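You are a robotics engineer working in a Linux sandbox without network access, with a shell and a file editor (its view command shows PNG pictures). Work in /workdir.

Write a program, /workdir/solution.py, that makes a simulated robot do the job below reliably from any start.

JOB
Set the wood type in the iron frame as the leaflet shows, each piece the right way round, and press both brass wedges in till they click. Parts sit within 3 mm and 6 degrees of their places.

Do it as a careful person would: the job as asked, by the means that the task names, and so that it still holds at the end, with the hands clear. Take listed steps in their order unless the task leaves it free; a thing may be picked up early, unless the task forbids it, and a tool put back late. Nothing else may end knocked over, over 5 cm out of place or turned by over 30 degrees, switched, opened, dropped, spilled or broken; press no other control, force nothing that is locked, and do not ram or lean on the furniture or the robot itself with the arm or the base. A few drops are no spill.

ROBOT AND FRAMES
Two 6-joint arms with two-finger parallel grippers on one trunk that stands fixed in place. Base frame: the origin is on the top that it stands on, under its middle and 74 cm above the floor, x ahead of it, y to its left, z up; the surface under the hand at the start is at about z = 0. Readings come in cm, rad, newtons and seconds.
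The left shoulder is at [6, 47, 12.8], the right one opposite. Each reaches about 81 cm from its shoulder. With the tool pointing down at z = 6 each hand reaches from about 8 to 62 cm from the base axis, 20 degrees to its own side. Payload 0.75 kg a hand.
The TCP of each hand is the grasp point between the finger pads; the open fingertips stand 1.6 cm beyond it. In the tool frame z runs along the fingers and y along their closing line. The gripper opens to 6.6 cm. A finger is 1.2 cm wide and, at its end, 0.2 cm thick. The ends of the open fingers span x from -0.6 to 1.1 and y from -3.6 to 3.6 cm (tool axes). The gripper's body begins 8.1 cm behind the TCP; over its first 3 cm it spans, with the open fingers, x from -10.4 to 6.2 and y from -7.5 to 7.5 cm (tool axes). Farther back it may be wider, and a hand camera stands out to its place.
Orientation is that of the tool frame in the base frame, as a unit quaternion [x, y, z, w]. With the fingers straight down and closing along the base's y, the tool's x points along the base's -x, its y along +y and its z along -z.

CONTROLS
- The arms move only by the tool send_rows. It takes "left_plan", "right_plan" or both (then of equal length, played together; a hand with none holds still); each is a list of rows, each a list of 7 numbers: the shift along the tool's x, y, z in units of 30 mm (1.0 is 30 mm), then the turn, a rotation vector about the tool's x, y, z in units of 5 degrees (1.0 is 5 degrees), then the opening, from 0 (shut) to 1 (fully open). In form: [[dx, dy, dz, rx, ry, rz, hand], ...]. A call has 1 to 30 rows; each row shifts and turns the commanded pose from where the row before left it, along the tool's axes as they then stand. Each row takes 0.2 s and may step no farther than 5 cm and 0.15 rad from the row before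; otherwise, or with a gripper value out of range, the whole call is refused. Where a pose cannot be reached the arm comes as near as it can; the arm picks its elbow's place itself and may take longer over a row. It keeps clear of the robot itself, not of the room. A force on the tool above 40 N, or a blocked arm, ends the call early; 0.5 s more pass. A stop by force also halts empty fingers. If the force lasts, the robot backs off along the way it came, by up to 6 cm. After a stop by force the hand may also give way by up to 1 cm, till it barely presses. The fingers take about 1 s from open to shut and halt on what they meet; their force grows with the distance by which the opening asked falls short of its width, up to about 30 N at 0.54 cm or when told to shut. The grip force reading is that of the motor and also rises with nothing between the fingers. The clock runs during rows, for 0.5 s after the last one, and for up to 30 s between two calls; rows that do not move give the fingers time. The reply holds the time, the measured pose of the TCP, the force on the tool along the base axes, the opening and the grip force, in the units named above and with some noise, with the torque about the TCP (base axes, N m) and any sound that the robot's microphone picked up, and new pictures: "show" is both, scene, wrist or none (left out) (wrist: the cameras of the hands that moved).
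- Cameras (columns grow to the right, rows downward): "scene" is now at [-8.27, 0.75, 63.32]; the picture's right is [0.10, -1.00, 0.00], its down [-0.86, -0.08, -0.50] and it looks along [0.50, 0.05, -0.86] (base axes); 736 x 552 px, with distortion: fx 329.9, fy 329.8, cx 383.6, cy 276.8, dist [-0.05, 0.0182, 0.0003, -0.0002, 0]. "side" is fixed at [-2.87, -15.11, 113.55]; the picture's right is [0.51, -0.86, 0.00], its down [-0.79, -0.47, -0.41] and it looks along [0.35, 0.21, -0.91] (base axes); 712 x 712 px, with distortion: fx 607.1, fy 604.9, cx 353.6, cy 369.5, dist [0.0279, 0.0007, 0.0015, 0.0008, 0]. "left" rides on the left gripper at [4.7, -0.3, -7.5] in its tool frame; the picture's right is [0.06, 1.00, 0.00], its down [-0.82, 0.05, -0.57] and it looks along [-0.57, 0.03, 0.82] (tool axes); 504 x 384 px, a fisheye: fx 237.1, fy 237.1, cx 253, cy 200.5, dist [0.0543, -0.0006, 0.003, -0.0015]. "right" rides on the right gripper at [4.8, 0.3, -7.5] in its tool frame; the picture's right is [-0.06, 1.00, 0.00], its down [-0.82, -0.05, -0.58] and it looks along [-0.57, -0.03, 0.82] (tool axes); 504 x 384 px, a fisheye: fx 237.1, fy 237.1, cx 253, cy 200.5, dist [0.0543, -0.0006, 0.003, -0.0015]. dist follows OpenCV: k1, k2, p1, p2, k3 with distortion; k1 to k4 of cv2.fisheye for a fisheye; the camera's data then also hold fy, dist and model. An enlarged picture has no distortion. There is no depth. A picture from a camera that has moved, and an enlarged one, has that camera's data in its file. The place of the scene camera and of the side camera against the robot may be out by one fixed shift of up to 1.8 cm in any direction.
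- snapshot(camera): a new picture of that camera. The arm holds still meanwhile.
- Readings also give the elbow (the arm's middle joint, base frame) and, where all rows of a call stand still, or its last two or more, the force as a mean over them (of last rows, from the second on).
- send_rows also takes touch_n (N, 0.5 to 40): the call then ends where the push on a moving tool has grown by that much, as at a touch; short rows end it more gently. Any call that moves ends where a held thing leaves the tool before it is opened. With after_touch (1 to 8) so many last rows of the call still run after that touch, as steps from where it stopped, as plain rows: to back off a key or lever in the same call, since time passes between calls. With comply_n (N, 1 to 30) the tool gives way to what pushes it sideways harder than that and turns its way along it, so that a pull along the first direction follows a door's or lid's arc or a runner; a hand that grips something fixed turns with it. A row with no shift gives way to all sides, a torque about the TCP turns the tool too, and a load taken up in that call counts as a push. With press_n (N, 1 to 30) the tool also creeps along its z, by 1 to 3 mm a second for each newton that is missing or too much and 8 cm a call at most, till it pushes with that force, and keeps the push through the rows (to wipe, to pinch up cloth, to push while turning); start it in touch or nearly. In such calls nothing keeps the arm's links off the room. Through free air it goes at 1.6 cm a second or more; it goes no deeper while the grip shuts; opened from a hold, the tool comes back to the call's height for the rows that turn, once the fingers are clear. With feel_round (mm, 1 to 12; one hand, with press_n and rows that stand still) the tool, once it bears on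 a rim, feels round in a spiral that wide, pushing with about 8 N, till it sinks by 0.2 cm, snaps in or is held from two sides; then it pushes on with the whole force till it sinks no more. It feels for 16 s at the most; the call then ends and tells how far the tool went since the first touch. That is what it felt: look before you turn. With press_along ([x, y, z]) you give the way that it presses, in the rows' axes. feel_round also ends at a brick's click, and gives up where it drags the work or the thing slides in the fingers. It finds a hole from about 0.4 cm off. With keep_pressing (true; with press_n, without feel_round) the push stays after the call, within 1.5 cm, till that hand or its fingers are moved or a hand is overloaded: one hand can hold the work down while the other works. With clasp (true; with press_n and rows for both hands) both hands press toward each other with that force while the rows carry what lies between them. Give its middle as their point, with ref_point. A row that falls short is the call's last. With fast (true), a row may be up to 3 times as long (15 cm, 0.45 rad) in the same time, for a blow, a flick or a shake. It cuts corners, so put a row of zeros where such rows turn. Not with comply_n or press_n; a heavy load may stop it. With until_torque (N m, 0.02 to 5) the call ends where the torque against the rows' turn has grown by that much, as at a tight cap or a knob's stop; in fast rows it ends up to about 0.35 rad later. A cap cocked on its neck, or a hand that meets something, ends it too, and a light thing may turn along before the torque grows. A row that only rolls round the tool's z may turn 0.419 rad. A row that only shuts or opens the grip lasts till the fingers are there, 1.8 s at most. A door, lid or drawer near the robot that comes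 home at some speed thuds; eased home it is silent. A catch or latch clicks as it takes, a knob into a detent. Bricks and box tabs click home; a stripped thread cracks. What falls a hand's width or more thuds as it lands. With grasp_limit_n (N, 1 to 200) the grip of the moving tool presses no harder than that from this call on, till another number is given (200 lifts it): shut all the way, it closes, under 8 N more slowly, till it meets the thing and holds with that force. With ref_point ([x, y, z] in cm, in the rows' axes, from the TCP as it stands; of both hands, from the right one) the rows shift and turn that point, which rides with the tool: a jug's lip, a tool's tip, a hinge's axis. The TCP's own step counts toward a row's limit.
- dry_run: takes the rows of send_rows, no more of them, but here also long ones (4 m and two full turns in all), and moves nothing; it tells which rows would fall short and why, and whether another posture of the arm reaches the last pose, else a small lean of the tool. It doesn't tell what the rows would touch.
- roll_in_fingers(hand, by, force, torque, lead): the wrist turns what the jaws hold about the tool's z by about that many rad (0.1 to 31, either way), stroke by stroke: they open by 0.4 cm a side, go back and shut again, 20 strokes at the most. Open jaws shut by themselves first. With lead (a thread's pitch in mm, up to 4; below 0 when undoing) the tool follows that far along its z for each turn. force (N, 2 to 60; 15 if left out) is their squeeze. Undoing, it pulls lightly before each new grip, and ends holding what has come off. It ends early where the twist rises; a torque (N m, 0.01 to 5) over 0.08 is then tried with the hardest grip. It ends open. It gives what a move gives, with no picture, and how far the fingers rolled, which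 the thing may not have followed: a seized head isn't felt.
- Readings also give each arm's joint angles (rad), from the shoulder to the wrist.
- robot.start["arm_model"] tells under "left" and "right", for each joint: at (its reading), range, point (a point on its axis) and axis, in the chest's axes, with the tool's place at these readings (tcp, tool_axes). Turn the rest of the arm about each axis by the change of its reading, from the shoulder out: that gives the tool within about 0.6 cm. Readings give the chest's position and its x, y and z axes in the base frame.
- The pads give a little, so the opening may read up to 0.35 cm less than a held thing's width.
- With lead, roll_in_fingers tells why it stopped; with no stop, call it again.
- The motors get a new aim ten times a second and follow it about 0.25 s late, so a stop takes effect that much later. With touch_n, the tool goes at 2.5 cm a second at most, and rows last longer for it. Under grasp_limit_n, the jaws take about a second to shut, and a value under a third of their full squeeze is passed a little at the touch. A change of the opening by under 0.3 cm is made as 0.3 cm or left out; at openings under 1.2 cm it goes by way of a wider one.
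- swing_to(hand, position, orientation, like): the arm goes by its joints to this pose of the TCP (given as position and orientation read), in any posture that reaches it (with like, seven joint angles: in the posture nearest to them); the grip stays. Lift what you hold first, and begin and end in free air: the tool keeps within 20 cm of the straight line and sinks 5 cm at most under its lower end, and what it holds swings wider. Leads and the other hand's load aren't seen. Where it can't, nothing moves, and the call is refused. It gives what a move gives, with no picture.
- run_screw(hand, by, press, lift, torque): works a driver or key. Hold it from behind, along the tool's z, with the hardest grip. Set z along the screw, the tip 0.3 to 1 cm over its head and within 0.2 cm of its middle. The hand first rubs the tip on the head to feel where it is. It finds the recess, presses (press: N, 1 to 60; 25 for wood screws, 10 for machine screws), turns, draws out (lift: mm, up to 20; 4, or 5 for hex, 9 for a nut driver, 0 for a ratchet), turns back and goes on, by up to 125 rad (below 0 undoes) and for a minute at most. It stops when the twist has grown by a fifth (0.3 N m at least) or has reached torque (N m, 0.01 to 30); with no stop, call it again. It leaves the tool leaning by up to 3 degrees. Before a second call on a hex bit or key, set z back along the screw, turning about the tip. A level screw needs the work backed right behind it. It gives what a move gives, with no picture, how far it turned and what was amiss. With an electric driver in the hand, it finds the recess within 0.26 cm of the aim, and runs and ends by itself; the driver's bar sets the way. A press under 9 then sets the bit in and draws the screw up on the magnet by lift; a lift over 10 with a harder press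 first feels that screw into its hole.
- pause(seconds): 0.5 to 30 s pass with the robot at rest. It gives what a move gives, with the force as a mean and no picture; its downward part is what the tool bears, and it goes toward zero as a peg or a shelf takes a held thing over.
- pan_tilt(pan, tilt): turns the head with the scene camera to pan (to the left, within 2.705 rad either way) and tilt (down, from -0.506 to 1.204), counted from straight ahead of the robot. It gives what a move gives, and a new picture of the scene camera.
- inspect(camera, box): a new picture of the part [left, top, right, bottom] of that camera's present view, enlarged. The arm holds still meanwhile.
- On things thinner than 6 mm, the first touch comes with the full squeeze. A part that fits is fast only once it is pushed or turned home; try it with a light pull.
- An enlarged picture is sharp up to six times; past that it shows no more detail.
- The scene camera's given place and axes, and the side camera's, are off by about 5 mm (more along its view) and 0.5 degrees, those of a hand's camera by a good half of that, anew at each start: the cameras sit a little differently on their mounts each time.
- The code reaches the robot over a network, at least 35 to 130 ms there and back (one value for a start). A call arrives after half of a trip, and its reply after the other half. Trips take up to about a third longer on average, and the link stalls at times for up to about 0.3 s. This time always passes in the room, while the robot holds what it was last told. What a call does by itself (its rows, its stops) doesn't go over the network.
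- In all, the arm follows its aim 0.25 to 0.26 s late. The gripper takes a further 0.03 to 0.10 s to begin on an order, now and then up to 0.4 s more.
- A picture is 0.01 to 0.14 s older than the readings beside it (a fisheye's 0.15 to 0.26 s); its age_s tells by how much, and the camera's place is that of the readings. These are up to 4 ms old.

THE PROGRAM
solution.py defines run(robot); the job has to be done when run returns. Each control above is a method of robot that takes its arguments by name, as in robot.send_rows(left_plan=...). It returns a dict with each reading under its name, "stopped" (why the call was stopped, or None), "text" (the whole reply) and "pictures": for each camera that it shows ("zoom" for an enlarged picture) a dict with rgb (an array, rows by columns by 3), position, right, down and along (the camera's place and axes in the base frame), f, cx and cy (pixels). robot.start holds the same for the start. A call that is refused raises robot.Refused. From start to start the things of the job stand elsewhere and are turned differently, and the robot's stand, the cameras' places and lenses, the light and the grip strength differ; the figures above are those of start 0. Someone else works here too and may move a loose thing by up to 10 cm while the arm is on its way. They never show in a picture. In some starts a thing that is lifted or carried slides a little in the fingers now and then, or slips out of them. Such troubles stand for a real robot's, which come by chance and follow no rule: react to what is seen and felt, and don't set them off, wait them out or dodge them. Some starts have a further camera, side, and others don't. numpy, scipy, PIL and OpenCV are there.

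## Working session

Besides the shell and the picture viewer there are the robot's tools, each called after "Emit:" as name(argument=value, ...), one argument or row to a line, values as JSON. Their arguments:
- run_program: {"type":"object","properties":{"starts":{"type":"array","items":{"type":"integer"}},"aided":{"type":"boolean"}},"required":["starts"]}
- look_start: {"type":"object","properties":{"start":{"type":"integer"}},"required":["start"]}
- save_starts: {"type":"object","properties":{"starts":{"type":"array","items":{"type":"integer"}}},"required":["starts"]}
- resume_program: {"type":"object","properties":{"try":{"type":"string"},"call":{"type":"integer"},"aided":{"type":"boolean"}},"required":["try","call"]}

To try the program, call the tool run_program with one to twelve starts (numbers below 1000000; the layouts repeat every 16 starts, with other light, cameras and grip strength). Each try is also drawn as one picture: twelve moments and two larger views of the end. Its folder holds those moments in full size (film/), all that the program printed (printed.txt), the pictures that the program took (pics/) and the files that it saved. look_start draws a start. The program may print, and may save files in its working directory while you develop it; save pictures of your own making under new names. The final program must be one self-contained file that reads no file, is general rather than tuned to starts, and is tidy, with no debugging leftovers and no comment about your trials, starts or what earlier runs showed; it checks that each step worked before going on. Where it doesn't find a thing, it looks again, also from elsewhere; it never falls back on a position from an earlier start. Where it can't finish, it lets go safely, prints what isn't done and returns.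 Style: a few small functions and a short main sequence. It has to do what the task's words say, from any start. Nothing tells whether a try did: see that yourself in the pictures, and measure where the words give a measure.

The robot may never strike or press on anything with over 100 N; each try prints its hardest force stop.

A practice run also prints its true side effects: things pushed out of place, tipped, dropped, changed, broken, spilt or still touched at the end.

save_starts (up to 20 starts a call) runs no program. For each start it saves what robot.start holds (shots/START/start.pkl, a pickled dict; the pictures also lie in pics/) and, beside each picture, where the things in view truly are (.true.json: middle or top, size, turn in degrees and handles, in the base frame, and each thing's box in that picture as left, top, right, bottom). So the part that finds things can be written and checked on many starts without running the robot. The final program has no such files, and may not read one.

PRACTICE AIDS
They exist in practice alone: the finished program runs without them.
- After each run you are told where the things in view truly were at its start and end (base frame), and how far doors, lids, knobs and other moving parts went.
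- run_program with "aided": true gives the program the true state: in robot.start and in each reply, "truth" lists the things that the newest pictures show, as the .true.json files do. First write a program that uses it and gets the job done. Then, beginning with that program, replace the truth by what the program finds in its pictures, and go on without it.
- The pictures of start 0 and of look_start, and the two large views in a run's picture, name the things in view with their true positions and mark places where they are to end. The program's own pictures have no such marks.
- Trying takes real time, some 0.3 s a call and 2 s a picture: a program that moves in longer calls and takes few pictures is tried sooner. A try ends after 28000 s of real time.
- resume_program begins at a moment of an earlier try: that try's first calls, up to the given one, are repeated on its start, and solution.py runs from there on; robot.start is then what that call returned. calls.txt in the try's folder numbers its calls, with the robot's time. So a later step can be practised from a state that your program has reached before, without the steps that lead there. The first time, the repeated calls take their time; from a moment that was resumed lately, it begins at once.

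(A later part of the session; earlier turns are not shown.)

```bash
cd /workdir && cat src/h_actions.py
```

```text
# ---------------------------------------------------------------- moving about and looking

CALIBRATION_VIEWS = ((0, 0, 25), (70, 0, 21), (140, -20, 19), (30, -30, 19), (-40, 0, 17), (-90, -20, 19),
                     (-140, -20, 19), (0, 0, 17))  # the hand's turn and lean in degrees, and its distance
SEARCH_SPOTS = ((26, 64), (42, 52), (30, 30), (44, 20), (20, 8), (42, 0))  # on each arm's own side


def home(arm):
    return pose((26, arm.shoulder[1] * 0.93, 32), DOWN)


def park(bench, arm):
    """Take the arm up and aside, out of the way of the other arm and the head's view."""
    if arm.parked:
        return
    rise(arm)
    end, up = arm.joints_for(home(arm)), arm.joints_for(raised(arm.pose, max(0, 25 - arm.pose[2, 3])))
    path = None if bench.heights is None else route(bench, arm, end)
    arm.follow(path or arm.line(arm.aim, up, 3) + arm.line(up, end, 3))
    arm.parked = True


def rise(arm):
    T = arm.hand(arm.aim)
    if T[2, 3] < carry_height(arm.held) - 0.3:
        arm.glide(raised(T, carry_height(arm.held) - T[2, 3]), step=1.0)


def travel(bench, arm, T):
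    park(bench, bench.other(arm))
    go(bench, arm, T)


def go(bench, arm, T):
    """Take the hand to pose T round all that stands on the table."""
    rise(arm)
    if arm.adrift:
        arm.bias[:], arm.adrift = 0, False
        arm.start_afresh()
    path = route(bench, arm, arm.joints_for(T))
    if path is None:
        raise Trouble(f'the {arm.side} arm has no free way')
    arm.follow(path)
    if np.linalg.norm(arm.miss()) > 1.5:
        arm.start_afresh()
        raise Trouble(f'the {arm.side} arm did not get where it was sent')


def lower(arm, T):
    """Come down to pose T, which should be in free air."""
    if np.abs(arm.joints_for(T) - arm.aim).max() > 0.6:
        raise Trouble(f'the {arm.side} hand would have to swing round too low down')
    arm.glide(T)
    if arm.miss()[2] < 0.9 or arm.force[2] < 5:
        arm.settle()
    if arm.miss()[2] > 0.5:
        arm.start_afresh()
        raise Trouble(f'the {arm.side} hand met something on its way down')


def fit_frame(bench, arm, view, angle=0.0):
    """Fit the frame in a view from the hand that may point `angle` off; None if it can't be made out."""
    camera = arm.camera(view)
    others = view.fingers + bench.bodies(camera) + ([(arm.held.cover, inv(arm.mount) @ arm.hold)] if arm.held else [])
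    if angle:
        fit = search(view, FRAME, inv(camera) @ bench.frame, angle, [20 * angle] * 3 + [1.5 * angle] * 3, others)
    else:
        fit = Fit(view, FRAME, inv(camera) @ bench.frame, [0.15] * 3 + [0.008] * 3, others, reaches=(5, 4, 3, 2, 2))
    trace('frame', arm.side, fit.share, fit.count, untwist(inv(bench.frame) @ camera @ fit.pose) * [1, 1, 1, 57, 57, 57])  #D
    keep('frame', fit.pose)  #D
    return fit if fit.share > 0.55 and fit.count > 50 else None


def sight_frame(bench, arm, views, angle=0.0):
    """Learn the arm's errors from views of the frame."""
    for view in views:
        fit = fit_frame(bench, arm, view, angle)
        if fit:
            arm.note(view.joints, fit)
    arm.learn(bench.frame)


def sight_fingers(arm):
    """Find where the hand's camera sits from how it sees the fingertips; whether they were made out."""
    shape, expected = fingertips(arm.width), inv(arm.mount)
    lens, steps = View(arm.robot.start['pictures'][arm.side]), np.linspace(-1, 1, 21)
    view = arm.look(lens.box_round(apply(expected, shape.corners) * (1.15, 1.15, 1), 0.3))
    view.fingers = []
    poses = [pose(shift) @ expected for shift in product(steps, steps, (-0.5, 0, 0.5))]
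    T = poses[Edges(view, shape, expected).scores(np.array(poses), 4).argmax()]
    fit = Fit(view, shape, T, [0.5] * 3 + [0.002] * 3, reaches=(14, 8, 5, 3, 2, 2))
    trace('fingers', arm.side, fit.share, untwist(inv(fit.pose) @ expected))  #D
    if fit.share > 0.6:
        arm.mount = inv(fit.pose)
    return fit.share > 0.6


def hover(bench, arm, spot, yaw, lean, distance):
    """Take the hand to where its camera looks at a spot, if there is room; whether it went."""
    outward = math.atan2(*(spot - arm.shoulder)[1::-1])
    turn = rot('z', outward + np.radians(yaw)) @ DOWN @ rot('y', -np.radians(lean))
    T = pose(spot - turn @ (arm.mount[:3, 3] + distance * arm.mount[:3, 2]), turn)
    if not bench.allows(arm, arm.joints_for(T), FULL_WIDTH, bench.obstacles(), finger_gap=1.5):
        return False
    travel(bench, arm, T)
    return True


def calibrate(bench, arm):
    """Learn where the fingers truly are by looking at them and at the frame from several sides."""
    inward = (arm.shoulder - bench.frame[:3, 3]) * (1, 1, 0)
    spot, fingers_seen, views = bench.frame[:3, 3] + max(5, np.linalg.norm(inward) - 56) * unit(inward), False, []
    arm.set_fingers(4.5)
    for angles in CALIBRATION_VIEWS:
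        if hover(bench, arm, spot, *angles):
            fingers_seen = fingers_seen or sight_fingers(arm)
            if fingers_seen:
                views.append(arm.look())
                sight_frame(bench, arm, views[-1:], 0.14 if len(arm.sightings) < 2 else 0.08)
    arm.sightings = []
    sight_frame(bench, arm, views)
    if len(arm.sightings) < 4:
        raise Trouble(f'the {arm.side} hand could not make out the frame')
    arm.calibrated = True


def search_by_hand(bench):
    """Look for the pieces that the head cannot see with the hands' cameras."""
    for arm, (x, y) in product(bench.arms, SEARCH_SPOTS):
        arm.opening = FULL_WIDTH
        if bench.missing() and hover(bench, arm, np.array([x, y * np.sign(arm.shoulder[1]), 0]), 0, -15, 26):
            view = arm.look()
            for close_up in bench.scan(view, arm.camera(view)):
                bench.recognise(*close_up, ALL_RESTS, 0.6)


def sight_piece(bench, arm, piece, slide, needed=0.5, doubt=None):
    """Fit a resting piece that may be `slide` off; its pose is corrected if the fit has the share that is `needed`."""
    view, T = arm.look(), piece.pose
    camera, places = arm.camera(view), apply(T, piece.hull)[:, :2]
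    others = view.fingers + bench.bodies(camera, piece, frame=True)
    chart = Chart(view, camera, places.min(0) - slide, places.max(0) + slide, 7, level=T[2, 3])
    turns = np.arange(-4, 5) * (0.02 if piece.long else 0.08)
    slid = chart.match(piece.shape, [swivelled(T, turn) for turn in turns])[2]
    lift = 0.15 if piece.kind in ('block', 'strip') else 0.03
    T, fit = fit_resting(view, camera, piece, [T, slid], others, doubt, lift)
    trace('piece', piece.name, fit.share, fit.count, fit.ends, T[:3, 3], T[:3, 3] - piece.pose[:3, 3])  #D
    keep('piece', piece.name, fit.pose)  #D
    if piece.shows_in(fit, needed):
        piece.pose = T
    return fit


def views_round(bench, piece):
    """Views of a piece from several sides, with their cameras' poses, as far as the hands can get there."""
    spot = piece.pose[:3, 3]
    for arm in sorted(bench.arms, key=lambda arm: np.linalg.norm(arm.shoulder - spot)):
        arm.opening = FULL_WIDTH
        for yaw in (0, 60, -60, 120, -120):
            if any(hover(bench, arm, spot, yaw, lean, 17 + 4 * piece.long) for lean in (0, -15, -30)):
                view = arm.look()
                yield view, arm.camera(view)


def fit_all_round(bench, piece, T, charts):
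    """Fit a piece in each of some charts in turn; how well their edges and colours show it and agree, and its pose."""
    scores = []
    for chart in charts:
        others = chart.view.fingers + bench.bodies(chart.camera, piece, frame=True)
        P, fit = fit_resting(chart.view, chart.camera, piece, [T], others)
        jump = max(0, np.linalg.norm(P[:3, 3] - T[:3, 3]) - 0.2) * bool(scores)
        scores.append(0.4 * (fit.merit - 0.3 * jump) + 0.6 * chart.share(piece.shape, P))
        T = P
    return np.mean(scores), T


def examine(bench, piece):
    """Where it is in doubt on which face a piece lies, and on what, tell that from several sides."""
    if piece.pose is None:
        raise Trouble(f'the {piece.name} was not found')
    if (lies_flat(piece, piece.pose) and not piece.suspect) or (bench.is_set(piece) and piece.kind != 'wedge'):
        return
    points, poses = apply(piece.pose, piece.shape.corners), [piece.pose]
    charts = [Chart(*seen, points.min(0)[:2] - 4, points.max(0)[:2] + 4, 7, level=piece.pose[2, 3])
              .blank(bench.known(but=piece)) for seen in islice(views_round(bench, piece), 3)]
    if not charts:
        return
    for rest in ALL_RESTS[piece.kind]:
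        T = charts[0].match_piece(piece, [rest], max(0, points[:, 2].min()))[2]
        for turn in np.arange(0, 2 * np.pi, np.pi / 2 if abs(rest[2, 0]) > 0.5 else np.pi):
            poses += bench.ways_to_lie(piece, swivelled(T, turn), charts[0])
    results = [fit_all_round(bench, piece, T, charts) for T in poses]
    trace('examined', piece.name, len(charts), *(f'{s:.2f}{T[2, :].round(2)}' for s, T in sorted(results, key=lambda r: -r[0])[:5]))  #D
    score, T = max(results, key=lambda result: result[0] + 0.02 * lies_flat(piece, result[1]))
    if score < 0.3:
        raise Trouble(f'the {piece.name} is not where it was')
    piece.pose = fit_all_round(bench, piece, T, charts)[1]
    truth(bench, bench.arms[0], piece)  #D


def check_there(piece, fit, needed):
    """Only its ends tell if a long piece was moved along itself; where they don't show, the head is asked twice."""
    if not piece.shows_in(fit, needed) or (piece.long and fit.ends < 0.15 and len(piece.failed) < 2):
        raise Trouble(f'the {piece.name} is not where it was')


def sight_held(bench, arm, view):
    """Find how the held piece now sits between the fingers; whether it was made out.

    A plain stick's slide along itself looks like a tilt, and so does a wedge's tilt like a slide."""
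    piece, wedge = arm.held, arm.held.kind == 'wedge'
    shape = piece.in_hand if abs(arm.hold[2, 2]) > 0.6 else piece.shape
    others = [] if wedge else view.fingers + bench.bodies(arm.camera(view), frame=True, sticks=True)
    across, gripped = np.abs(arm.hold[1, :3]).round(), inv(arm.mount) @ arm.first_hold
    plain, slide = piece.kind == 'stick', dict(block=0.3, stick=0.08).get(piece.kind, 0.15)
    spread = np.r_[np.where(across + (plain, 0, 0), 0.04, slide), 0.006 + (0 if wedge else 0.01) * across]
    fit = Fit(view, shape, gripped, spread, others, reaches=(8, 6, 4, 2, 2))
    if fit.share < 0.7:
        shifts = product([0] if plain else np.arange(-1.5, 1.6, 0.15), np.arange(0, 1.1, 0.15))
        turns = [0] if wedge else np.arange(-0.45, 0.46, 0.015 if piece.long else 0.075)
        slips = np.array([pose((x, 0, z), rot('y', turn)) for (x, z), turn in product(shifts, turns)])
        slips = inv(arm.mount) @ slips @ arm.first_hold
        scores = Edges(view, shape, gripped, others).scores(slips, 3)
        slipped = Fit(view, shape, slips[scores.argmax()], spread, others)
        trace('   slip?', fit.share, fit.count, slipped.share, slipped.count)  #D
        if slipped.count > fit.count and slipped.share > max(0.5, fit.share + 0.14):
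            fit, arm.first_hold = slipped, arm.mount @ slipped.pose
    trace('held', piece.name, fit.share, fit.count, untwist(inv(gripped) @ fit.pose) * [1, 1, 1, 57, 57, 57])  #D
    keep('held', piece.name, fit.pose)  #D
    if piece.shows_in(fit, 0.4):
        arm.hold = arm.mount @ fit.pose
    return piece.shows_in(fit, 0.4)


# ---------------------------------------------------------------- handling the pieces

def grasp(arm, piece, grip, hold):
    """Shut the fingers on a piece that is at pose `hold` in the hand's axes."""
    opening, width = arm.opening, grip_width(piece, grip)
    arm.set_fingers(0)
    trace('gripped', piece.name, arm.width, width, untwist(hold @ grip) * [1, 1, 1, 57, 57, 57])  #D
    if not width - 0.5 < arm.width < width + 0.25:
        arm.set_fingers(opening)
        raise Trouble(f'the fingers missed the {piece.name}')
    arm.hold = arm.first_hold = pose(hold[:3, 3] * (1, 0, 1), inv(grip)[:3, :3])
    arm.held, piece.pose = piece, None


def pick(bench, piece, move):
    """Look at a piece from above and again from close by, take it and lift it; false if it lies another way round."""
    arm, before = move.arm, piece.pose
    arm.opening, above = move.opening, carried(piece.pose @ move.grip)
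    if lean_of(above) > 0.5 and bench.allows(arm, arm.joints_for(plumb(above)), arm.opening, bench.obstacles()):
        above = plumb(above)
    travel(bench, arm, above)
    check_there(piece, sight_piece(bench, arm, piece, 2.5, doubt=None if piece.suspect else 0.15), 0.5)
    if (piece.pose[:3, :3] * before[:3, :3]).sum() < 2.5:
        return False
    leaning = lean_of(piece.pose @ move.grip) > lean_of(above) + 0.1
    if leaning:
        travel(bench, arm, carried(piece.pose @ move.grip))
    lower(arm, raised(piece.pose @ move.grip, 1.4))
    check_there(piece, sight_piece(bench, arm, piece, 0.8, needed=0.7 if leaning else 0.5), 0.35 if leaning else 0.5)
    lower(arm, piece.pose @ move.grip)
    grasp(arm, piece, move.grip, inv(arm.pose) @ piece.pose)
    rise(arm)
    return True


def let_go(arm, spare):
    piece = arm.held
    piece.pose, arm.held = levelled(piece, arm.pose @ arm.hold), None
    arm.set_fingers(arm.width + spare)
    arm.aim = arm.joints


def set_down(arm):
    """Lower the held piece straight down till it rests on the table or on something else, and let go."""
    while arm.held:
        foot = apply(arm.hand(arm.aim) @ arm.hold, arm.held.shape.corners)[:, 2].min()
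        if foot < -0.05 or arm.miss()[2] > 0.5:
            return let_go(arm, 1.2)
        arm.glide(raised(arm.hand(arm.aim), -min(0.5, foot + 0.1)), step=0.3)


def put_down(bench, arm, T):
    """Lay the held piece on the table at pose T."""
    piece = arm.held
    travel(bench, arm, carried(T @ inv(arm.hold), piece))
    sight_held(bench, arm, arm.look())
    lower(arm, raised(T @ inv(arm.hold), 0.8))
    set_down(arm)
    piece.pose = raised(piece.pose, -apply(piece.pose, piece.shape.corners)[:, 2].min())
    rise(arm)


def lay_aside(bench, arm):
    """Put down what the hand holds, if it still does."""
    piece = arm.held
    if piece is None:
        return
    arm.set_fingers(0)
    if arm.width < grip_width(piece, inv(arm.hold)) - 0.6:
        arm.held = None
        return
    rise(arm)
    obstacles = bench.obstacles()
    for rest in USUAL_RESTS[piece.kind] + ON_SIDE + ALL_RESTS[piece.kind]:
        for T in free_poses(bench, piece, rest, obstacles) if points_down(pose(turn=rest) @ inv(arm.hold)) else ():
            if room_for(bench, arm, raised(T @ inv(arm.hold), 0.6), arm.width + 1.2, obstacles):
                return put_down(bench, arm, T)
    raise Trouble(f'there is no room to put the {piece.name} down')


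def hand_over(grip, bench, giver, T):
    """Hold the piece at pose T in the air, take it there with the other hand, and lay it down with that."""
    piece, taker = giver.held, bench.other(giver)
    travel(bench, giver, T @ inv(giver.hold))
    if not sight_held(bench, giver, giver.look()):
        raise Trouble(f'the {piece.name} cannot be made out in the hand')
    lower(giver, T @ inv(giver.hold))
    taker.opening = grip_width(piece, grip) + 2.5
    go(bench, taker, T @ grip @ BACK)
    try:
        lower(taker, T @ grip)
        grasp(taker, piece, grip, inv(taker.pose) @ giver.pose @ giver.hold)
        giver.held = None
        giver.set_fingers(giver.width + 2.5)
    finally:
        empty = giver if taker.held else taker
        empty.glide(empty.pose @ BACK)
    lay_aside(bench, taker)


def on_the_way(piece, seat, way, forward, aside, height, tilt=0.0):
    """A pose of a piece near its seat: shifted along itself (`way` tells which end leads), aside, raised and tilted."""
    turn = Rotation.from_rotvec(way * tilt * piece.goal[:3, 1]).as_matrix() @ seat[:3, :3]
    foot = seat[:3, 3] * (1, 1, 0) + way * forward * piece.goal[:3, 0] + (0, aside, height)
    return pose(foot, turn) @ pose((0, 0, piece.size[2] / 2))


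def entry(bench, piece, seat, way):
    """The steps, for `on_the_way`, that lead a piece to its seat: first in free air, then along the walls.

    A piece that fits closely between two walls goes in with one end first, is slid to that wall and levelled."""
    if piece.kind == 'block':
        neighbour = bench.pieces[bench.pieces.index(piece) - 1]
        least = 0 if neighbour.long else max(0, (inv(bench.frame) @ neighbour.pose - neighbour.goal)[0, 3])
        gap = way * min(least + 0.9, (least + HALF_X - seat[0, 3] - piece.size[0] / 2) / 2)
        return [(gap, 0, TYPE_HEIGHT + 0.5), (gap, 0, WALL + 0.35)], [(gap, 0, 0.4), (-0.25 * way, 0, 0.4)]
    if piece.kind == 'wedge':
        tilt = math.asin(1.1 / piece.size[0])
        return ([(-0.45, 0, TYPE_HEIGHT + 0.9, tilt), (-0.45, 0, WALL + 0.9, tilt)],
                [(-0.45, 0, WALL, tilt), (0.35, 0, WALL, tilt), (0.3, 0, WALL - 0.55), (0.1, 0, 0.5)])
    aside = -np.sign(seat[1, 3]) if abs(seat[1, 3]) > 3 else 0
    return [(-1.5, aside, WALL + 1.9, 0.1)], [(-1.5, aside, 1.15, 0.1), (0.45, aside, 0.4), (0, aside, 0.2),
                                              (0, -0.2 * aside, 0.15), (0, -0.1 * aside, -0.05)]


def feel_for_wall(bench, arm, T, forward):
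    """Slide the held piece on from pose T, 1.5 cm short of a wall, till it stops; that tells how it is held."""
    for distance in np.arange(1.0, 3.6, 0.5):
        arm.glide(pose(distance * forward) @ T @ inv(arm.hold), step=0.4)
        lag = -arm.miss() @ forward
        trace('   wall?', distance, lag, arm.force)  #D
        if lag > 0.42:
            arm.hold = arm.first_hold = inv(arm.pose) @ pose((1.5 - distance + lag) * forward) @ arm.pose @ arm.hold
            return
    raise Trouble(f'the {arm.held.name} did not meet the wall of the frame')


def hemmed_in(arm, backward):
    """Whether the held piece's trailing end has dropped behind its wall, so that the piece can't be drawn back."""
    T = arm.pose
    arm.glide(pose(backward) @ T, step=0.4)
    lag = -arm.miss() @ backward
    trace('   hemmed in?', lag, arm.force)  #D
    arm.glide(T, step=0.4)
    return lag > 0.5


def try_entry(bench, arm, seat, way):
    """Lead the held piece into the frame; whether it got down to its seat."""
    piece = arm.held
    free, touching = ([bench.frame @ on_the_way(piece, seat, way, *step) for step in steps]
                      for steps in entry(bench, piece, seat, way))
    travel(bench, arm, carried(free[0] @ inv(arm.hold), piece))
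    if not sight_held(bench, arm, arm.look()):
        raise Trouble(f'the {piece.name} cannot be made out in the hand')
    lower(arm, free[0] @ inv(arm.hold))
    view = arm.look()
    sight_held(bench, arm, view)
    sight_frame(bench, arm, [view])
    for T in free:
        lower(arm, T @ inv(arm.hold))
    for T in touching:
        arm.glide(T @ inv(arm.hold), step=0.4)
        trace('touch', untwist(inv(T) @ arm.pose @ arm.hold)[3:] * 57, (inv(bench.frame) @ arm.pose @ arm.hold)[:3, 3] - seat[:3, 3], 'aim', (inv(bench.frame) @ T)[:3, 3] - seat[:3, 3], arm.force, arm.joints[2])  #D
        truth(bench, arm, piece)  #D
        if piece.long and T is touching[0]:
            feel_for_wall(bench, arm, T, way * bench.frame[:3, 0])
    height = (inv(bench.frame) @ arm.pose @ arm.hold)[2, 3] - piece.goal[2, 3]
    if piece.long and 0.3 < height < 1.1:
        return hemmed_in(arm, -way * bench.frame[:3, 0])
    return height < dict(wedge=1.1, block=0.85).get(piece.kind, 0.45)


def insert(bench, arm, T):
    """Set the held piece on its seat in the frame, at pose T, and see that it is there."""
    piece, seat = arm.held, inv(bench.frame) @ T
    way = np.sign((piece.goal[:3, 0] @ (seat @ inv(arm.hold))[:3, :3]) @ (-1, 1, 0))
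    if not any(try_entry(bench, arm, seat, way * end) for end in (1, -1, 1)):
        raise Trouble(f'the {piece.name} does not go into the frame')
    let_go(arm, 0.6)
    piece.pose[2, 3] = STONE_TOP + piece.goal[2, 3]
    rise(arm)
    seen = piece.shows_in(sight_piece(bench, arm, piece, 1.2, needed=0.35), 0.35)
    trace('in frame', piece.name, untwist(inv(piece.goal) @ inv(bench.frame) @ piece.pose) * [1, 1, 1, 57, 57, 57])  #D
    truth(bench, arm, piece)  #D
    if not (seen and bench.is_set(piece)):
        raise Trouble(f'the {piece.name} was not seen in its place')


def bare_hand(bench, poses):
    """The arm and the half turn about z with which shut fingers best reach poses given in the frame's axes."""
    choices = []
    for arm, turn, lean in product(bench.arms, (np.eye(4), HALF_TURN), np.radians([0, 10, 20])):
        outward = unit((bench.frame[:3, 3] - arm.shoulder) * (1, 1, 0))
        tipped = Rotation.from_rotvec(lean * np.cross(outward, (0, 0, 1))).as_matrix()
        hands = [pose((bench.frame @ T)[:3, 3], tipped @ (bench.frame @ T @ turn)[:3, :3]) for T in poses]
        joints = [arm.joints_for(T) for T in hands + [carried(hands[0])]]
        if all(arm.reaches(q) and bench.allows(arm, q, 0, bench.obstacles(), finger_gap=-2) for q in joints):
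            cost = strain(arm, hands[0]) + 0.3 * arm.parked + 0.05 * abs(joints[0][5] - arm.aim[5])
            choices.append((cost, arm, hands))
    if not choices:
        raise Trouble('no hand reaches into the frame')
    return min(choices, key=lambda choice: choice[0])[1:]


def reach_in(bench, points, way):
    """Bring shut fingers, closing along `way`, over the first of some points in the frame; the hand's poses at them."""
    arm, hands = bare_hand(bench, [grip_pose(point, way, (0, 0, -1)) for point in points])
    arm.opening = 0.0
    travel(bench, arm, carried(hands[0]))
    sight_frame(bench, arm, [arm.look()])
    return arm, hands


def push(bench, pieces, start, end, later):
    """Close pieces up with shut fingertips, from one point of the frame to another, unless a `later` piece is in."""
    save_state(bench)  #D
    clear_frame(bench, but=None)
    if any(piece.clicked or bench.is_set(piece) for piece in later):
        return
    start, end = np.array(start), np.array(end)
    way = unit((end - start) * (1, 1, 0))
    points = [(*start[:2], TYPE_HEIGHT + 0.3), start, end, end - 0.5 * way]
    arm, (above, first, last, back) = reach_in(bench, points, way)
    for deeper in (0, 0.3, 0.6):
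        lower(arm, above)
        lower(arm, raised(first, 0.6))
        arm.glide(raised(first, -deeper), raised(last, -deeper), step=0.3)
        tips = (inv(bench.frame) @ arm.pose)[:3, 3]
        trace('pushed', tips, end, arm.force, (end - tips) @ way)  #D
        arm.glide(back, step=0.3)
        rise(arm)
        rode_over = tips[2] > pieces[0].size[2] - 0.2
        if not rode_over:
            break
    if rode_over or (end - tips) @ way > 0.85:
        raise Trouble(f'the {pieces[0].name} does not close up')
    for piece in pieces:
        piece.pose = bench.frame @ max(piece.goal, piece.seat, key=lambda T: T[:3, 3] @ way)
        truth(bench, arm, piece)  #D


def bear_down(bench, arm, wedge):
    """From just above a wedge, press harder and harder till a click is heard; where the fingertips got to."""
    down = arm.pose[2, :3] * -1
    for force in (6, 14, 21, 28):
        arm.send([[0] * 7] * 12, press_n=force, press_along=list(down))
        tips = (inv(bench.frame) @ arm.pose)[:3, 3]
        trace('press', force, tips, arm.force, 'snap' * arm.click)  #D
        if arm.click or tips[2] > wedge.size[2] + 0.5:
            break
    arm.send([[*(-0.3 * down), 0, 0, 0, 0]] * 4)
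    arm.start_afresh()
    return tips


def press(bench, wedge):
    """Press a wedge down till it clicks; the arm gives way outward under the load, and the aim allows for that."""
    save_state(bench)  #D
    arm, (above,) = reach_in(bench, [(*wedge.goal[:2, 3], wedge.size[2] + 0.8)], wedge.goal[:3, 1])
    above = pose(0.25 * unit((arm.shoulder - above[:3, 3]) * (1, 1, 0))) @ above
    for _ in range(3):
        lower(arm, above)
        tips = bear_down(bench, arm, wedge)
        truth(bench, arm, wedge)  #D
        if bench.heard_click():
            wedge.clicked = True
            return rise(arm)
        if tips[2] > wedge.size[2] + 0.5:
            break
        above = pose(bench.frame[:3, :2] @ np.clip(wedge.goal[:2, 3] - tips[:2], -0.25, 0.25)) @ above
    rise(arm)
    wedge.pose, wedge.suspect = None, True
    raise Trouble(f'the {wedge.name} did not click')


# ---------------------------------------------------------------- the job

def move_piece(bench, piece, aside=False):
    """Make the next move with a piece; one that fails is remembered."""
    if piece.moves >= MOST_MOVES:
        raise Trouble(f'the {piece.name} has been moved too often')
    move = next_move(bench, piece, aside)
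    trace('MOVE', piece.name, move.arm.side, 'final' if move.finish is insert else move.target[:3, 3], move.cost, move.opening,  #D
          np.degrees(lean_of(piece.pose @ move.grip)), np.degrees(lean_of(move.target @ move.grip)))  #D
    try:
        taken = pick(bench, piece, move)
        piece.moves += 1
        if taken:
            move.finish(bench, move.arm, move.target)
    except Trouble:
        piece.failed, piece.suspect = piece.failed + [move], True
        raise


def clear_frame(bench, but):
    """Take to the table whatever else has fallen onto the frame."""
    for piece in bench.pieces:
        if piece is not but and bench.is_astray(piece):
            piece.suspect = True
            examine(bench, piece)
            if bench.is_astray(piece):
                move_piece(bench, piece, aside=True)


def set_piece(bench, piece):
    """Bring a piece into the frame, by way of the table if it has to be turned or to change hands."""
    save_state(bench)  #D
    examine(bench, piece)
    while not bench.is_set(piece):
        clear_frame(bench, but=piece)
        move_piece(bench, piece)
        if not bench.is_set(piece):
            examine(bench, piece)


def clear_hands(bench):
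    for arm in bench.arms:
        lay_aside(bench, arm)
    for arm in bench.arms:
        park(bench, arm)


def get_ready(bench):
    """Empty and park the hands, find everything, and get to know the arms."""
    clear_hands(bench)
    if bench.heights is None:
        bench.map_table()
    bench.survey()
    for arm in bench.arms:
        if not arm.calibrated:
            calibrate(bench, arm)
            trace('errors', np.degrees(arm.errors[:6]), arm.errors[6:9], np.degrees(arm.errors[9:12]))  #D
    search_by_hand(bench)


def confirm(bench, pieces, is_right):
    """Check from the head, with the hands out of the way, that pieces are where they belong."""
    clear_hands(bench)
    bench.check_frame()
    for piece in pieces:
        if not is_right(piece):
            raise Trouble(f'the {piece.name} is not seen in its place')


def set_type(bench):
    """The leaflet's steps; those that are done already are passed over."""
    strip, far_stick, near_stick, *blocks, long_wedge, short_wedge = bench.pieces
    set_piece(bench, strip)
    set_piece(bench, far_stick)
    push(bench, [far_stick, strip], (0, -0.9, 0.7), (0, 1.9, 0.7), later=blocks)
    set_piece(bench, near_stick)
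    if (inv(bench.frame) @ near_stick.pose - near_stick.seat)[1, 3] > 0.25:
        push(bench, [near_stick], (0, -1.2, 0.7), (0, -3.15, 0.7), later=blocks)
    for block in blocks:
        set_piece(bench, block)
    push(bench, [near_stick] + blocks, (0, -5.78, 0.9), (0, -4.4, 0.7), later=[long_wedge])
    push(bench, blocks[::-1], (11.1, -0.2, 1.2), (10.0, -0.2, 1.2), later=[short_wedge])
    confirm(bench, bench.pieces[:-2], bench.is_set)
    for wedge in (long_wedge, short_wedge):
        if not wedge.clicked:
            set_piece(bench, wedge)
            press(bench, wedge)
    confirm(bench, bench.pieces, bench.sits_true)


def give_up(bench):
    """Leave the hands empty and clear, and say what is left to do."""
    for arm in bench.arms:
        for step in (partial(lay_aside, bench), set_down, partial(park, bench)):
            try:
                step(arm)
            except Exception as trouble:
                print(f'Trouble in clearing the {arm.side} hand: {trouble}.')
    for piece in bench.pieces:
        if not bench.sits_true(piece):
            print(f'Not done: the {piece.name} is not in its place.')
        elif piece.kind == 'wedge' and not piece.clicked:
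            print(f'Not done: the {piece.name} was not heard to click.')


def run(robot):
    bench, troubles = Bench(robot), Counter()
    while max(troubles.values(), default=0) < 4 and sum(troubles.values()) < 30:
        try:
            get_ready(bench)
            set_type(bench)
            return print('The type is set, and both wedges have clicked.')
        except Exception as trouble:
            print(f'Looking again, because {trouble}.')
            trace('TROUBLE', trouble)  #D
            isinstance(trouble, Trouble) or __import__('traceback').print_exc(file=__import__('sys').stdout)  #D
            troubles[str(trouble), sum(map(bench.is_set, bench.pieces))] += 1
    give_up(bench)
```

```bash
cd /workdir && cat src/c_things.py && ls runs | tail -20 && cat runs/040_start13/printed.txt | tail -20 && cat dev/tail_base.py
```

```text
# ---------------------------------------------------------------- the frame, the pieces and the hand

# Frame axes: x to the right, y away from the robot, z up from the stone; the origin is the opening's middle.
HALF_X, HALF_Y, WALL, STONE_TOP, NOTCH = 10.77, 5.265, 1.4, 2.0, 1.03
NEAR_NOTCH, RIGHT_NOTCH = (-2.58, 2.58), (-1.95, 1.56)
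BODY, TYPE_HEIGHT = 2.04, 2.3


def frame_shape():
    left, right, near, far = -HALF_X - 1.56, HALF_X + 2.2, -HALF_Y - 2.2, HALF_Y + 1.58
    notched_x, notched_y = HALF_X + NOTCH, -HALF_Y - NOTCH
    iron = [(left, right, HALF_Y, far), (left, -HALF_X, notched_y, HALF_Y), (left, right, near, notched_y),
            (notched_x, right, notched_y, HALF_Y), (-HALF_X, NEAR_NOTCH[0], notched_y, -HALF_Y),
            (NEAR_NOTCH[1], HALF_X, notched_y, -HALF_Y), (HALF_X, notched_x, notched_y, RIGHT_NOTCH[0]),
            (HALF_X, notched_x, RIGHT_NOTCH[1], HALF_Y)]
    stone = box(left - 2.39, right + 1.72, near - 1.78, far + 1.78, -STONE_TOP, 0, STONE)
    return Shape([stone] + [box(*bar, 0, WALL, IRON) for bar in iron], 0.37)


def glyph_outlines():
    """The faces of the type as convex outlines, seen from above with their heads towards +y."""
    def mirrored(outline, sx, sy):
        return [(sx * x, sy * y) for x, y in outline]

    def polar(radius, degrees):
        return radius * np.sin(np.radians(degrees)), radius * np.cos(np.radians(degrees))

    outer = [(-1, .73), (-.8, 1.42), (-.47, 1.73), (0, 1.85), (.47, 1.73), (.82, 1.4), (1, .8), (.82, .22),
             (.57, -.06), (.13, -.27)]
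    inner = [(-.5, .57), (-.33, 1.07), (-.19, 1.2), (0, 1.25), (.2, 1.19), (.35, 1.02), (.41, .78), (.3, .5),
             (.17, .41), (-.13, .27)]
    bow = [outer[i:i + 2] + inner[i:i + 2] for i in range(9)]
    leg = [(-.33, 1.85), (.27, 1.85), (-.82, -1.85), (-1.35, -1.85), (-1.35, -1.55)]
    lobe = [(0, .4), (.1, .57), (.32, .7), (.6, .7), (.85, .55), (.95, .25), (.8, -.1), (0, -.93)]
    return {
        'star': [[(0, 0), polar(.53, a - 36), polar(1.16, a), polar(.53, a + 36)] for a in range(0, 360, 72)],
        'S': bow + [mirrored(part, -1, -1) for part in bow],
        'K': [oblong(.66, 1.25, -1.85, 1.85), [(-1.26, 1.85), (-.6, 1.85), (.66, .37), (.66, -.57), (-1.26, 1.75)],
              [(-.1, .33), (.32, -.19), (-.66, -1.85), (-1.26, -1.85), (-1.26, -1.72)]],
        'N': [oblong(-1.2, -.6, -1.85, 1.85), oblong(.6, 1.2, -1.85, 1.85),
              [(.6, 1.67), (.6, .48), (-.6, -1.67), (-.6, -.48)]],
        'A': [leg, mirrored(leg, -1, 1), oblong(-.7, .7, -1.17, -.58)],
        'H': [oblong(-1.15, -.56, -1.85, 1.85), oblong(.56, 1.15, -1.85, 1.85), oblong(-.6, .6, -.3, .3)],
        'T': [oblong(-1.05, 1.05, 1.26, 1.85), oblong(-.3, .3, -1.85, 1.3)],
        'heart': [lobe, mirrored(lobe, -1, 1)],
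        'diamonds': [[(x - .76, 0), (x, .5), (x + .76, 0), (x, -.5)] for x in np.arange(-6, 7) * 1.605]}


class Piece:
    """A loose part, with axes that start at its middle.

    `goal` is its place in the frame, `seat` where the hand lets go of it there, and `pose` where it now is.
    It is `suspect` once something has gone wrong with it."""

    def __init__(self, name, kind, solids, x, y, yaw=0.0, symmetric=True, short_by=(0, 0, 0)):
        self.name, self.kind, self.symmetric = name, kind, symmetric
        corners = np.vstack([solid.corners for solid in solids])
        self.size = np.ptp(corners, axis=0)
        self.shape = Shape([Solid(s.corners - (0, 0, self.size[2] / 2), s.material) for s in solids], 0.131)
        self.in_hand = self.shape
        if kind == 'wedge':  # its sides mirror what is round them, and only its top can be trusted
            x1, y1, z1 = self.size / 2
            self.in_hand = Shape([box(-x1, x1, -y1, y1, z1 - 0.01, z1, BRASS)], 0.131)
        self.long = self.size[0] > 10
        self.cover = Shape([Solid(list(product(*zip(-self.size / 2 - 0.1, self.size / 2 + 0.1))), UNKNOWN)], 1)
        self.hull = np.array(list(product(*(np.linspace(-a / 2, a / 2, 2 + int(a / 1.5)) for a in self.size))))
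        self.goal = flat(x, y, self.size[2] / 2, yaw)
        self.seat = pose(short_by) @ self.goal
        self.pose, self.moves, self.failed, self.suspect, self.clicked = None, 0, [], False, False

    def shows_in(self, fit, needed):
        """Whether a fit is good enough; less will do for shiny brass, and once the piece had to be found again."""
        return fit.share > needed * 0.85 ** min(3, len(self.failed) + (self.kind == 'wedge'))


def type_solids(width, length, outlines, ink):
    body = box(-width / 2, width / 2, -length / 2, length / 2, 0, BODY, WOOD)
    return [body] + [prism(outline, BODY, TYPE_HEIGHT, ink) for outline in outlines]


def wedge_solids(length):
    section = [(side * y, z) for side in (-1, 1) for y, z in ((0.4, 0), (0.9, 0.92), (0.9, 2.2))]
    return [Solid([(x, y, z) for x in (-length / 2, length / 2) for y, z in section], BRASS)]


def leaflet_pieces():
    """All pieces, in the order and at the places that the leaflet gives."""
    glyphs, stick = glyph_outlines(), [box(-10.7, 10.7, -1.05, 1.05, 0, 1.4, DARK_WOOD)]
    pieces = [Piece('diamond strip', 'strip', type_solids(21.4, 1.25, glyphs['diamonds'], RED_INK), 0, 4.62),
              Piece('far stick', 'stick', stick, 0, 2.95, short_by=(0, -1.7, 0)),
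              Piece('near stick', 'stick', stick, 0, -3.35, short_by=(0, -0.85, 0))]
    x = 0.02 - HALF_X
    for name, width in dict(star=2.5, S=2.3, K=2.8, N=2.72, A=3.02, H=2.62, T=2.4, heart=2.22).items():
        solids = type_solids(width, 4.2, glyphs[name], BLUE_INK if len(name) == 1 else RED_INK)
        pieces.append(Piece(name + ' block', 'block', solids, x + width / 2, -0.2,
                            symmetric=name in ('S', 'N', 'H'), short_by=(0, -0.42, 0.4)))
        x += width
    return pieces + [Piece('long wedge', 'wedge', wedge_solids(5.0), 0, -5.35, short_by=(0, 0, 0.6)),
                     Piece('short wedge', 'wedge', wedge_solids(3.4), 10.87, -0.2, np.pi / 2, short_by=(0, 0, 0.6))]


# The hand's axes are the tool's, moved to the middle between the fingertips.
TIP = pose((0.5, 0, 1.6))
FULL_WIDTH = 6.6
FINGERTIP = [(-0.5, 0.5, 0, 0.16, 0), (-1.625, 1.07, 0.3, 1.52, -3)]
FINGER_COVER = [[(-0.62, 0.62, -0.1, 0.3, 0.05), (-3.6, 2.1, 0.65, 4.0, -8)],
                [(-1, 2.2, 0.85, 4.4, -5), (-3.6, 2.6, 0.65, 9, -8.5)]]
HAND_BOXES = [(-4.3, 3.3, -7.5, 7.5, -14.6, -9.7), (-11.2, -4.3, -3, 3, -16.5, -9.7),
              (3.3, 5.8, -1.4, 1.4, -11, -8.3), (-4, 3, -3.5, 3.5, -24.5, -14.6)]


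def finger_pair(sections, width, material):
    """Two solids through sections (x from, x to, out from, out to, z), where `out` counts from the pad."""
    return [Solid([(x, side * (width / 2 + y), z) for x0, x1, y0, y1, z in sections for x, y in oblong(x0, x1, y0, y1)],
                  material) for side in (-1, 1)]


def fingertips(width):
    shape = Shape(finger_pair(FINGERTIP, width, IRON), 0.073)
    shown = shape.points[:, 2] > -2.7
    shape.points, shape.tangents = shape.points[shown], shape.tangents[shown]
    return shape


@lru_cache(maxsize=None)
def finger_cover(width):
    """All that the fingers may hide from the hand's camera."""
    return Shape([solid for sections in FINGER_COVER for solid in finger_pair(sections, width, UNKNOWN)], 5)


@lru_cache(maxsize=None)
def hand_points(width):
    """Points on the fingers and, second, on the rest of the hand, for checking clearances."""
    low, high = np.array(FINGERTIP)
    sections = [low + (high - low) * t for t in (0, 0.15, 0.3, 0.5, 0.75, 1, 1.5, 2, 2.6)]
    fingers = [(x, side * (width / 2 + y), z) for x0, x1, y0, y1, z in sections
               for x in np.linspace(x0, x1, 3) for y in (y0, y1) for side in (-1, 1)]
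    body = [point for x0, x1, y0, y1, z0, z1 in HAND_BOXES
            for point in product(*(np.linspace(a, b, 2 + int((b - a) / 4)) for a, b in ((x0, x1), (y0, y1), (z0, z1))))]
    return np.array(fingers), np.array(body)


FRAME = frame_shape()
038_start3
038_start9
039_start236
039_start237
039_start238
039_start239
039_start240
039_start241
039_start242
039_start243
039_start244
039_start245
039_start246
039_start247
040_start0
040_start13
040_start2
040_start5
040_start6
040_start8
  File "solution.py", line 606, in follow
    self.anchor()
    ~~~~~~~~~~~^^
  File "solution.py", line 632, in anchor
    self.take(self.robot.swing_to(hand=self.side, position=list(T[:3, 3]),
              ~~~~~~~~~~~~~~~~~~~^^^^^^^^^^^^^^^^^^^^^^^^^^^^^^^^^^^^^^^^^
                                  orientation=list(Rotation.from_matrix(T[:3, :3]).as_quat())))
                                  ^^^^^^^^^^^^^^^^^^^^^^^^^^^^^^^^^^^^^^^^^^^^^^^^^^^^^^^^^^^^
  File "solution.py", line 2024, in f
    r=getattr(s.r,name)(**kw); s.add(name,kw,r); return r
           ~~~~~~~~~~~~^^
Refused: it found no way there; nothing moved
Looking again, because the right arm was stopped: stopped in row 30 (right hand): the arm was blocked (arm near the robot's body); the commanded pose is now the measured one.
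Trouble in clearing the right hand: it found no way there; nothing moved.
Not done: the long wedge is not in its place.
Not done: the short wedge is not in its place.
import pickle, traceback, time
_state={'t':0,'n':0,'truth':None}
def _fmt(a):
    if isinstance(a,np.ndarray): return np.array2string(a,precision=2,suppress_small=True,max_line_width=200,separator=' ').replace('\n','')
    if isinstance(a,(float,np.floating)): return '%.2f'%a
    return str(a)
_out=open('trace.txt','w')
def trace(*a): print('[%d %.0f]'%(_state['n'],_state['t']),*map(_fmt,a),file=_out,flush=True)
class Log:
    def __init__(s,robot):
        s.r=robot; s.log=[]; s.start=robot.start; s.Refused=robot.Refused; s.add('start',{},robot.start)
    def add(s,name,kw,r):
        d={k:v for k,v in r.items() if k!='pictures'}
        d['pictures']={c:{k:v for k,v in p.items() if k!='rgb'} for c,p in r.get('pictures',{}).items()}
        s.log.append((name,kw,d)); _state['t']=r.get('t',_state['t']); _state['n']=len(s.log)-1
        if r.get('truth'): _state['truth']=r['truth']
        for k in r:
            if 'sound' in k and r[k]: trace('SOUND',r[k])
    def __getattr__(s,name):
        def f(**kw):
            r=getattr(s.r,name)(**kw); s.add(name,kw,r); return r
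        return f
def truth(bench,arm,piece):
    if 'truth' not in arm.robot.start: return
    r={'truth':_state['truth']}; key=piece.name.replace(' block',' type').replace('far ','').replace('near ','').replace('diamond ','').replace(' wedge',' brass').lower()
    at=(arm.pose@arm.hold if arm.held is piece else piece.pose)[:3,3]
    ts=sorted((t for t in r['truth'] if (' '+key) in ' '+t['name']),key=lambda t:np.linalg.norm(t['centre']-at))
    if ts: trace('   TRUE',ts[0]['name'],ts[0]['centre'],ts[0]['yaw'],'tilt',ts[0]['tilt'],'true-believed',bench.frame[:3,:3].T@(ts[0]['centre']-at))
import os
RESUME='/workdir/dev/resume.txt'
_resume=pickle.load(open(open(RESUME).read().strip(),'rb')) if os.path.exists(RESUME) else None
_saved={}
def save_state(bench):
    names=[p.name for p in bench.pieces]
    st=dict(bench={k:v for k,v in vars(bench).items() if k not in('robot','pieces','arms')},
        pieces=[{k:v for k,v in vars(p).items() if k not in('shape','cover','in_hand','failed')} for p in bench.pieces],
        arms=[{k:(v.name if k=='held' and v else v) for k,v in vars(a).items() if k!='robot'} for a in bench.arms],
        start={k:v for k,v in bench.robot.start.items() if k!='truth'})
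    st['start']['pictures']={c:dict(p,rgb=np.zeros_like(p['rgb'][:,:,:3]) if 0 else p['rgb']) for c,p in st['start']['pictures'].items() if c in('left','right')}
    _saved[_state['n']+_offset]=pickle.dumps({k:v for k,v in st.items() if k!='start'}); _saved['start']=st['start']
_offset=0
if _resume:
    _n=int(open('/workdir/dev/resume_call.txt').read()); _offset=_n
    _st=pickle.loads(_resume[_n]); _init=Bench.__init__; _ready=get_ready
    def _restore(s,robot):
        now=robot.start; robot.start=_resume['start']; _init(s,robot); vars(s).update(_st['bench'])
        for p,d in zip(s.pieces,_st['pieces']): vars(p).update({k:v for k,v in d.items() if k not in('goal','seat','hull','size')})
        for a,d in zip(s.arms,_st['arms']):
            vars(a).update(d); a.held=next((p for p in s.pieces if p.name==d['held']),None)
        if 'truth' in now: robot.start=dict(robot.start,truth=now['truth'])
    Bench.__init__=_restore
    def get_ready(bench):
        global get_ready
        get_ready=_ready
_main=globals().get('run')
_keep={}
def keep(name,*a): _keep.setdefault(name,[]).append((_state['n'],)+a)
def run(robot):
    L=Log(robot); t0=time.process_time()
    try: _main(L)
    except Exception: traceback.print_exc(file=__import__('sys').stdout)
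    finally:
        pickle.dump(_saved,open('states.pkl','wb')); pickle.dump(L.log,open('log.pkl','wb')); pickle.dump(_keep,open("keep.pkl","wb")); trace('cpu',time.process_time()-t0)
```

```bash
cd /workdir && grep -n "robot's body\|near the robot" -r runs/*/calls.txt | cut -c1-200 | awk -F: '{print $1}' | sort | uniq -c; sed -n 800,830p runs/040_start13/calls.txt | cut -c1-260; cat dev/lib.py
```

```text
800 1890.7 s send_rows
801 1892.7 s send_rows
802 1899.3 s send_rows
803 1902.3 s send_rows
804 1903.5 s pan_tilt
805 1904.5 s inspect
806 1916.0 s send_rows
807 1921.8 s send_rows
808 1922.0 s snapshot
809 1925.4 s send_rows
810 1926.2 s swing_to
811 1927.8 s send_rows
812 1934.5 s send_rows
813 1940.3 s send_rows
814 1941.4 s pan_tilt
815 1942.5 s inspect
816 1947.5 s pan_tilt
817 1948.8 s inspect
818 1949.3 s inspect
819 1956.7 s send_rows
820 1959.1 s send_rows
821 1959.2 s snapshot
822 1961.3 s send_rows
823 1962.5 s send_rows
824 1965.7 s send_rows
825 1967.0 s send_rows
826 1969.0 s send_rows
827 1975.6 s send_rows
828 1977.9 s send_rows
829 1984.5 s send_rows
830 1987.5 s send_rows
import glob,os
for _f in sorted(glob.glob('/workdir/src/*.py')): exec(compile(open(_f).read(),_f,'exec'))
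from util import *
np.set_printoptions(linewidth=200,suppress=True,precision=2)
def trace(*a): print(*a)
def keep(*a): pass
def draw(view,edges,img=None,found=None,scale=1):
    img=cv2.resize(view.rgb,None,fx=scale,fy=scale,interpolation=cv2.INTER_CUBIC) if img is None else img
    for i,p in enumerate(edges.pixels):
        c=(255,0,255) if edges.creases[i] else (0,255,0)
        q=((p+.5)*scale-.5)
        cv2.circle(img,tuple((q*16).astype(int)),12,c,-1,cv2.LINE_AA,4)
    return img
def truth(*a): pass
def save_state(*a): pass
```

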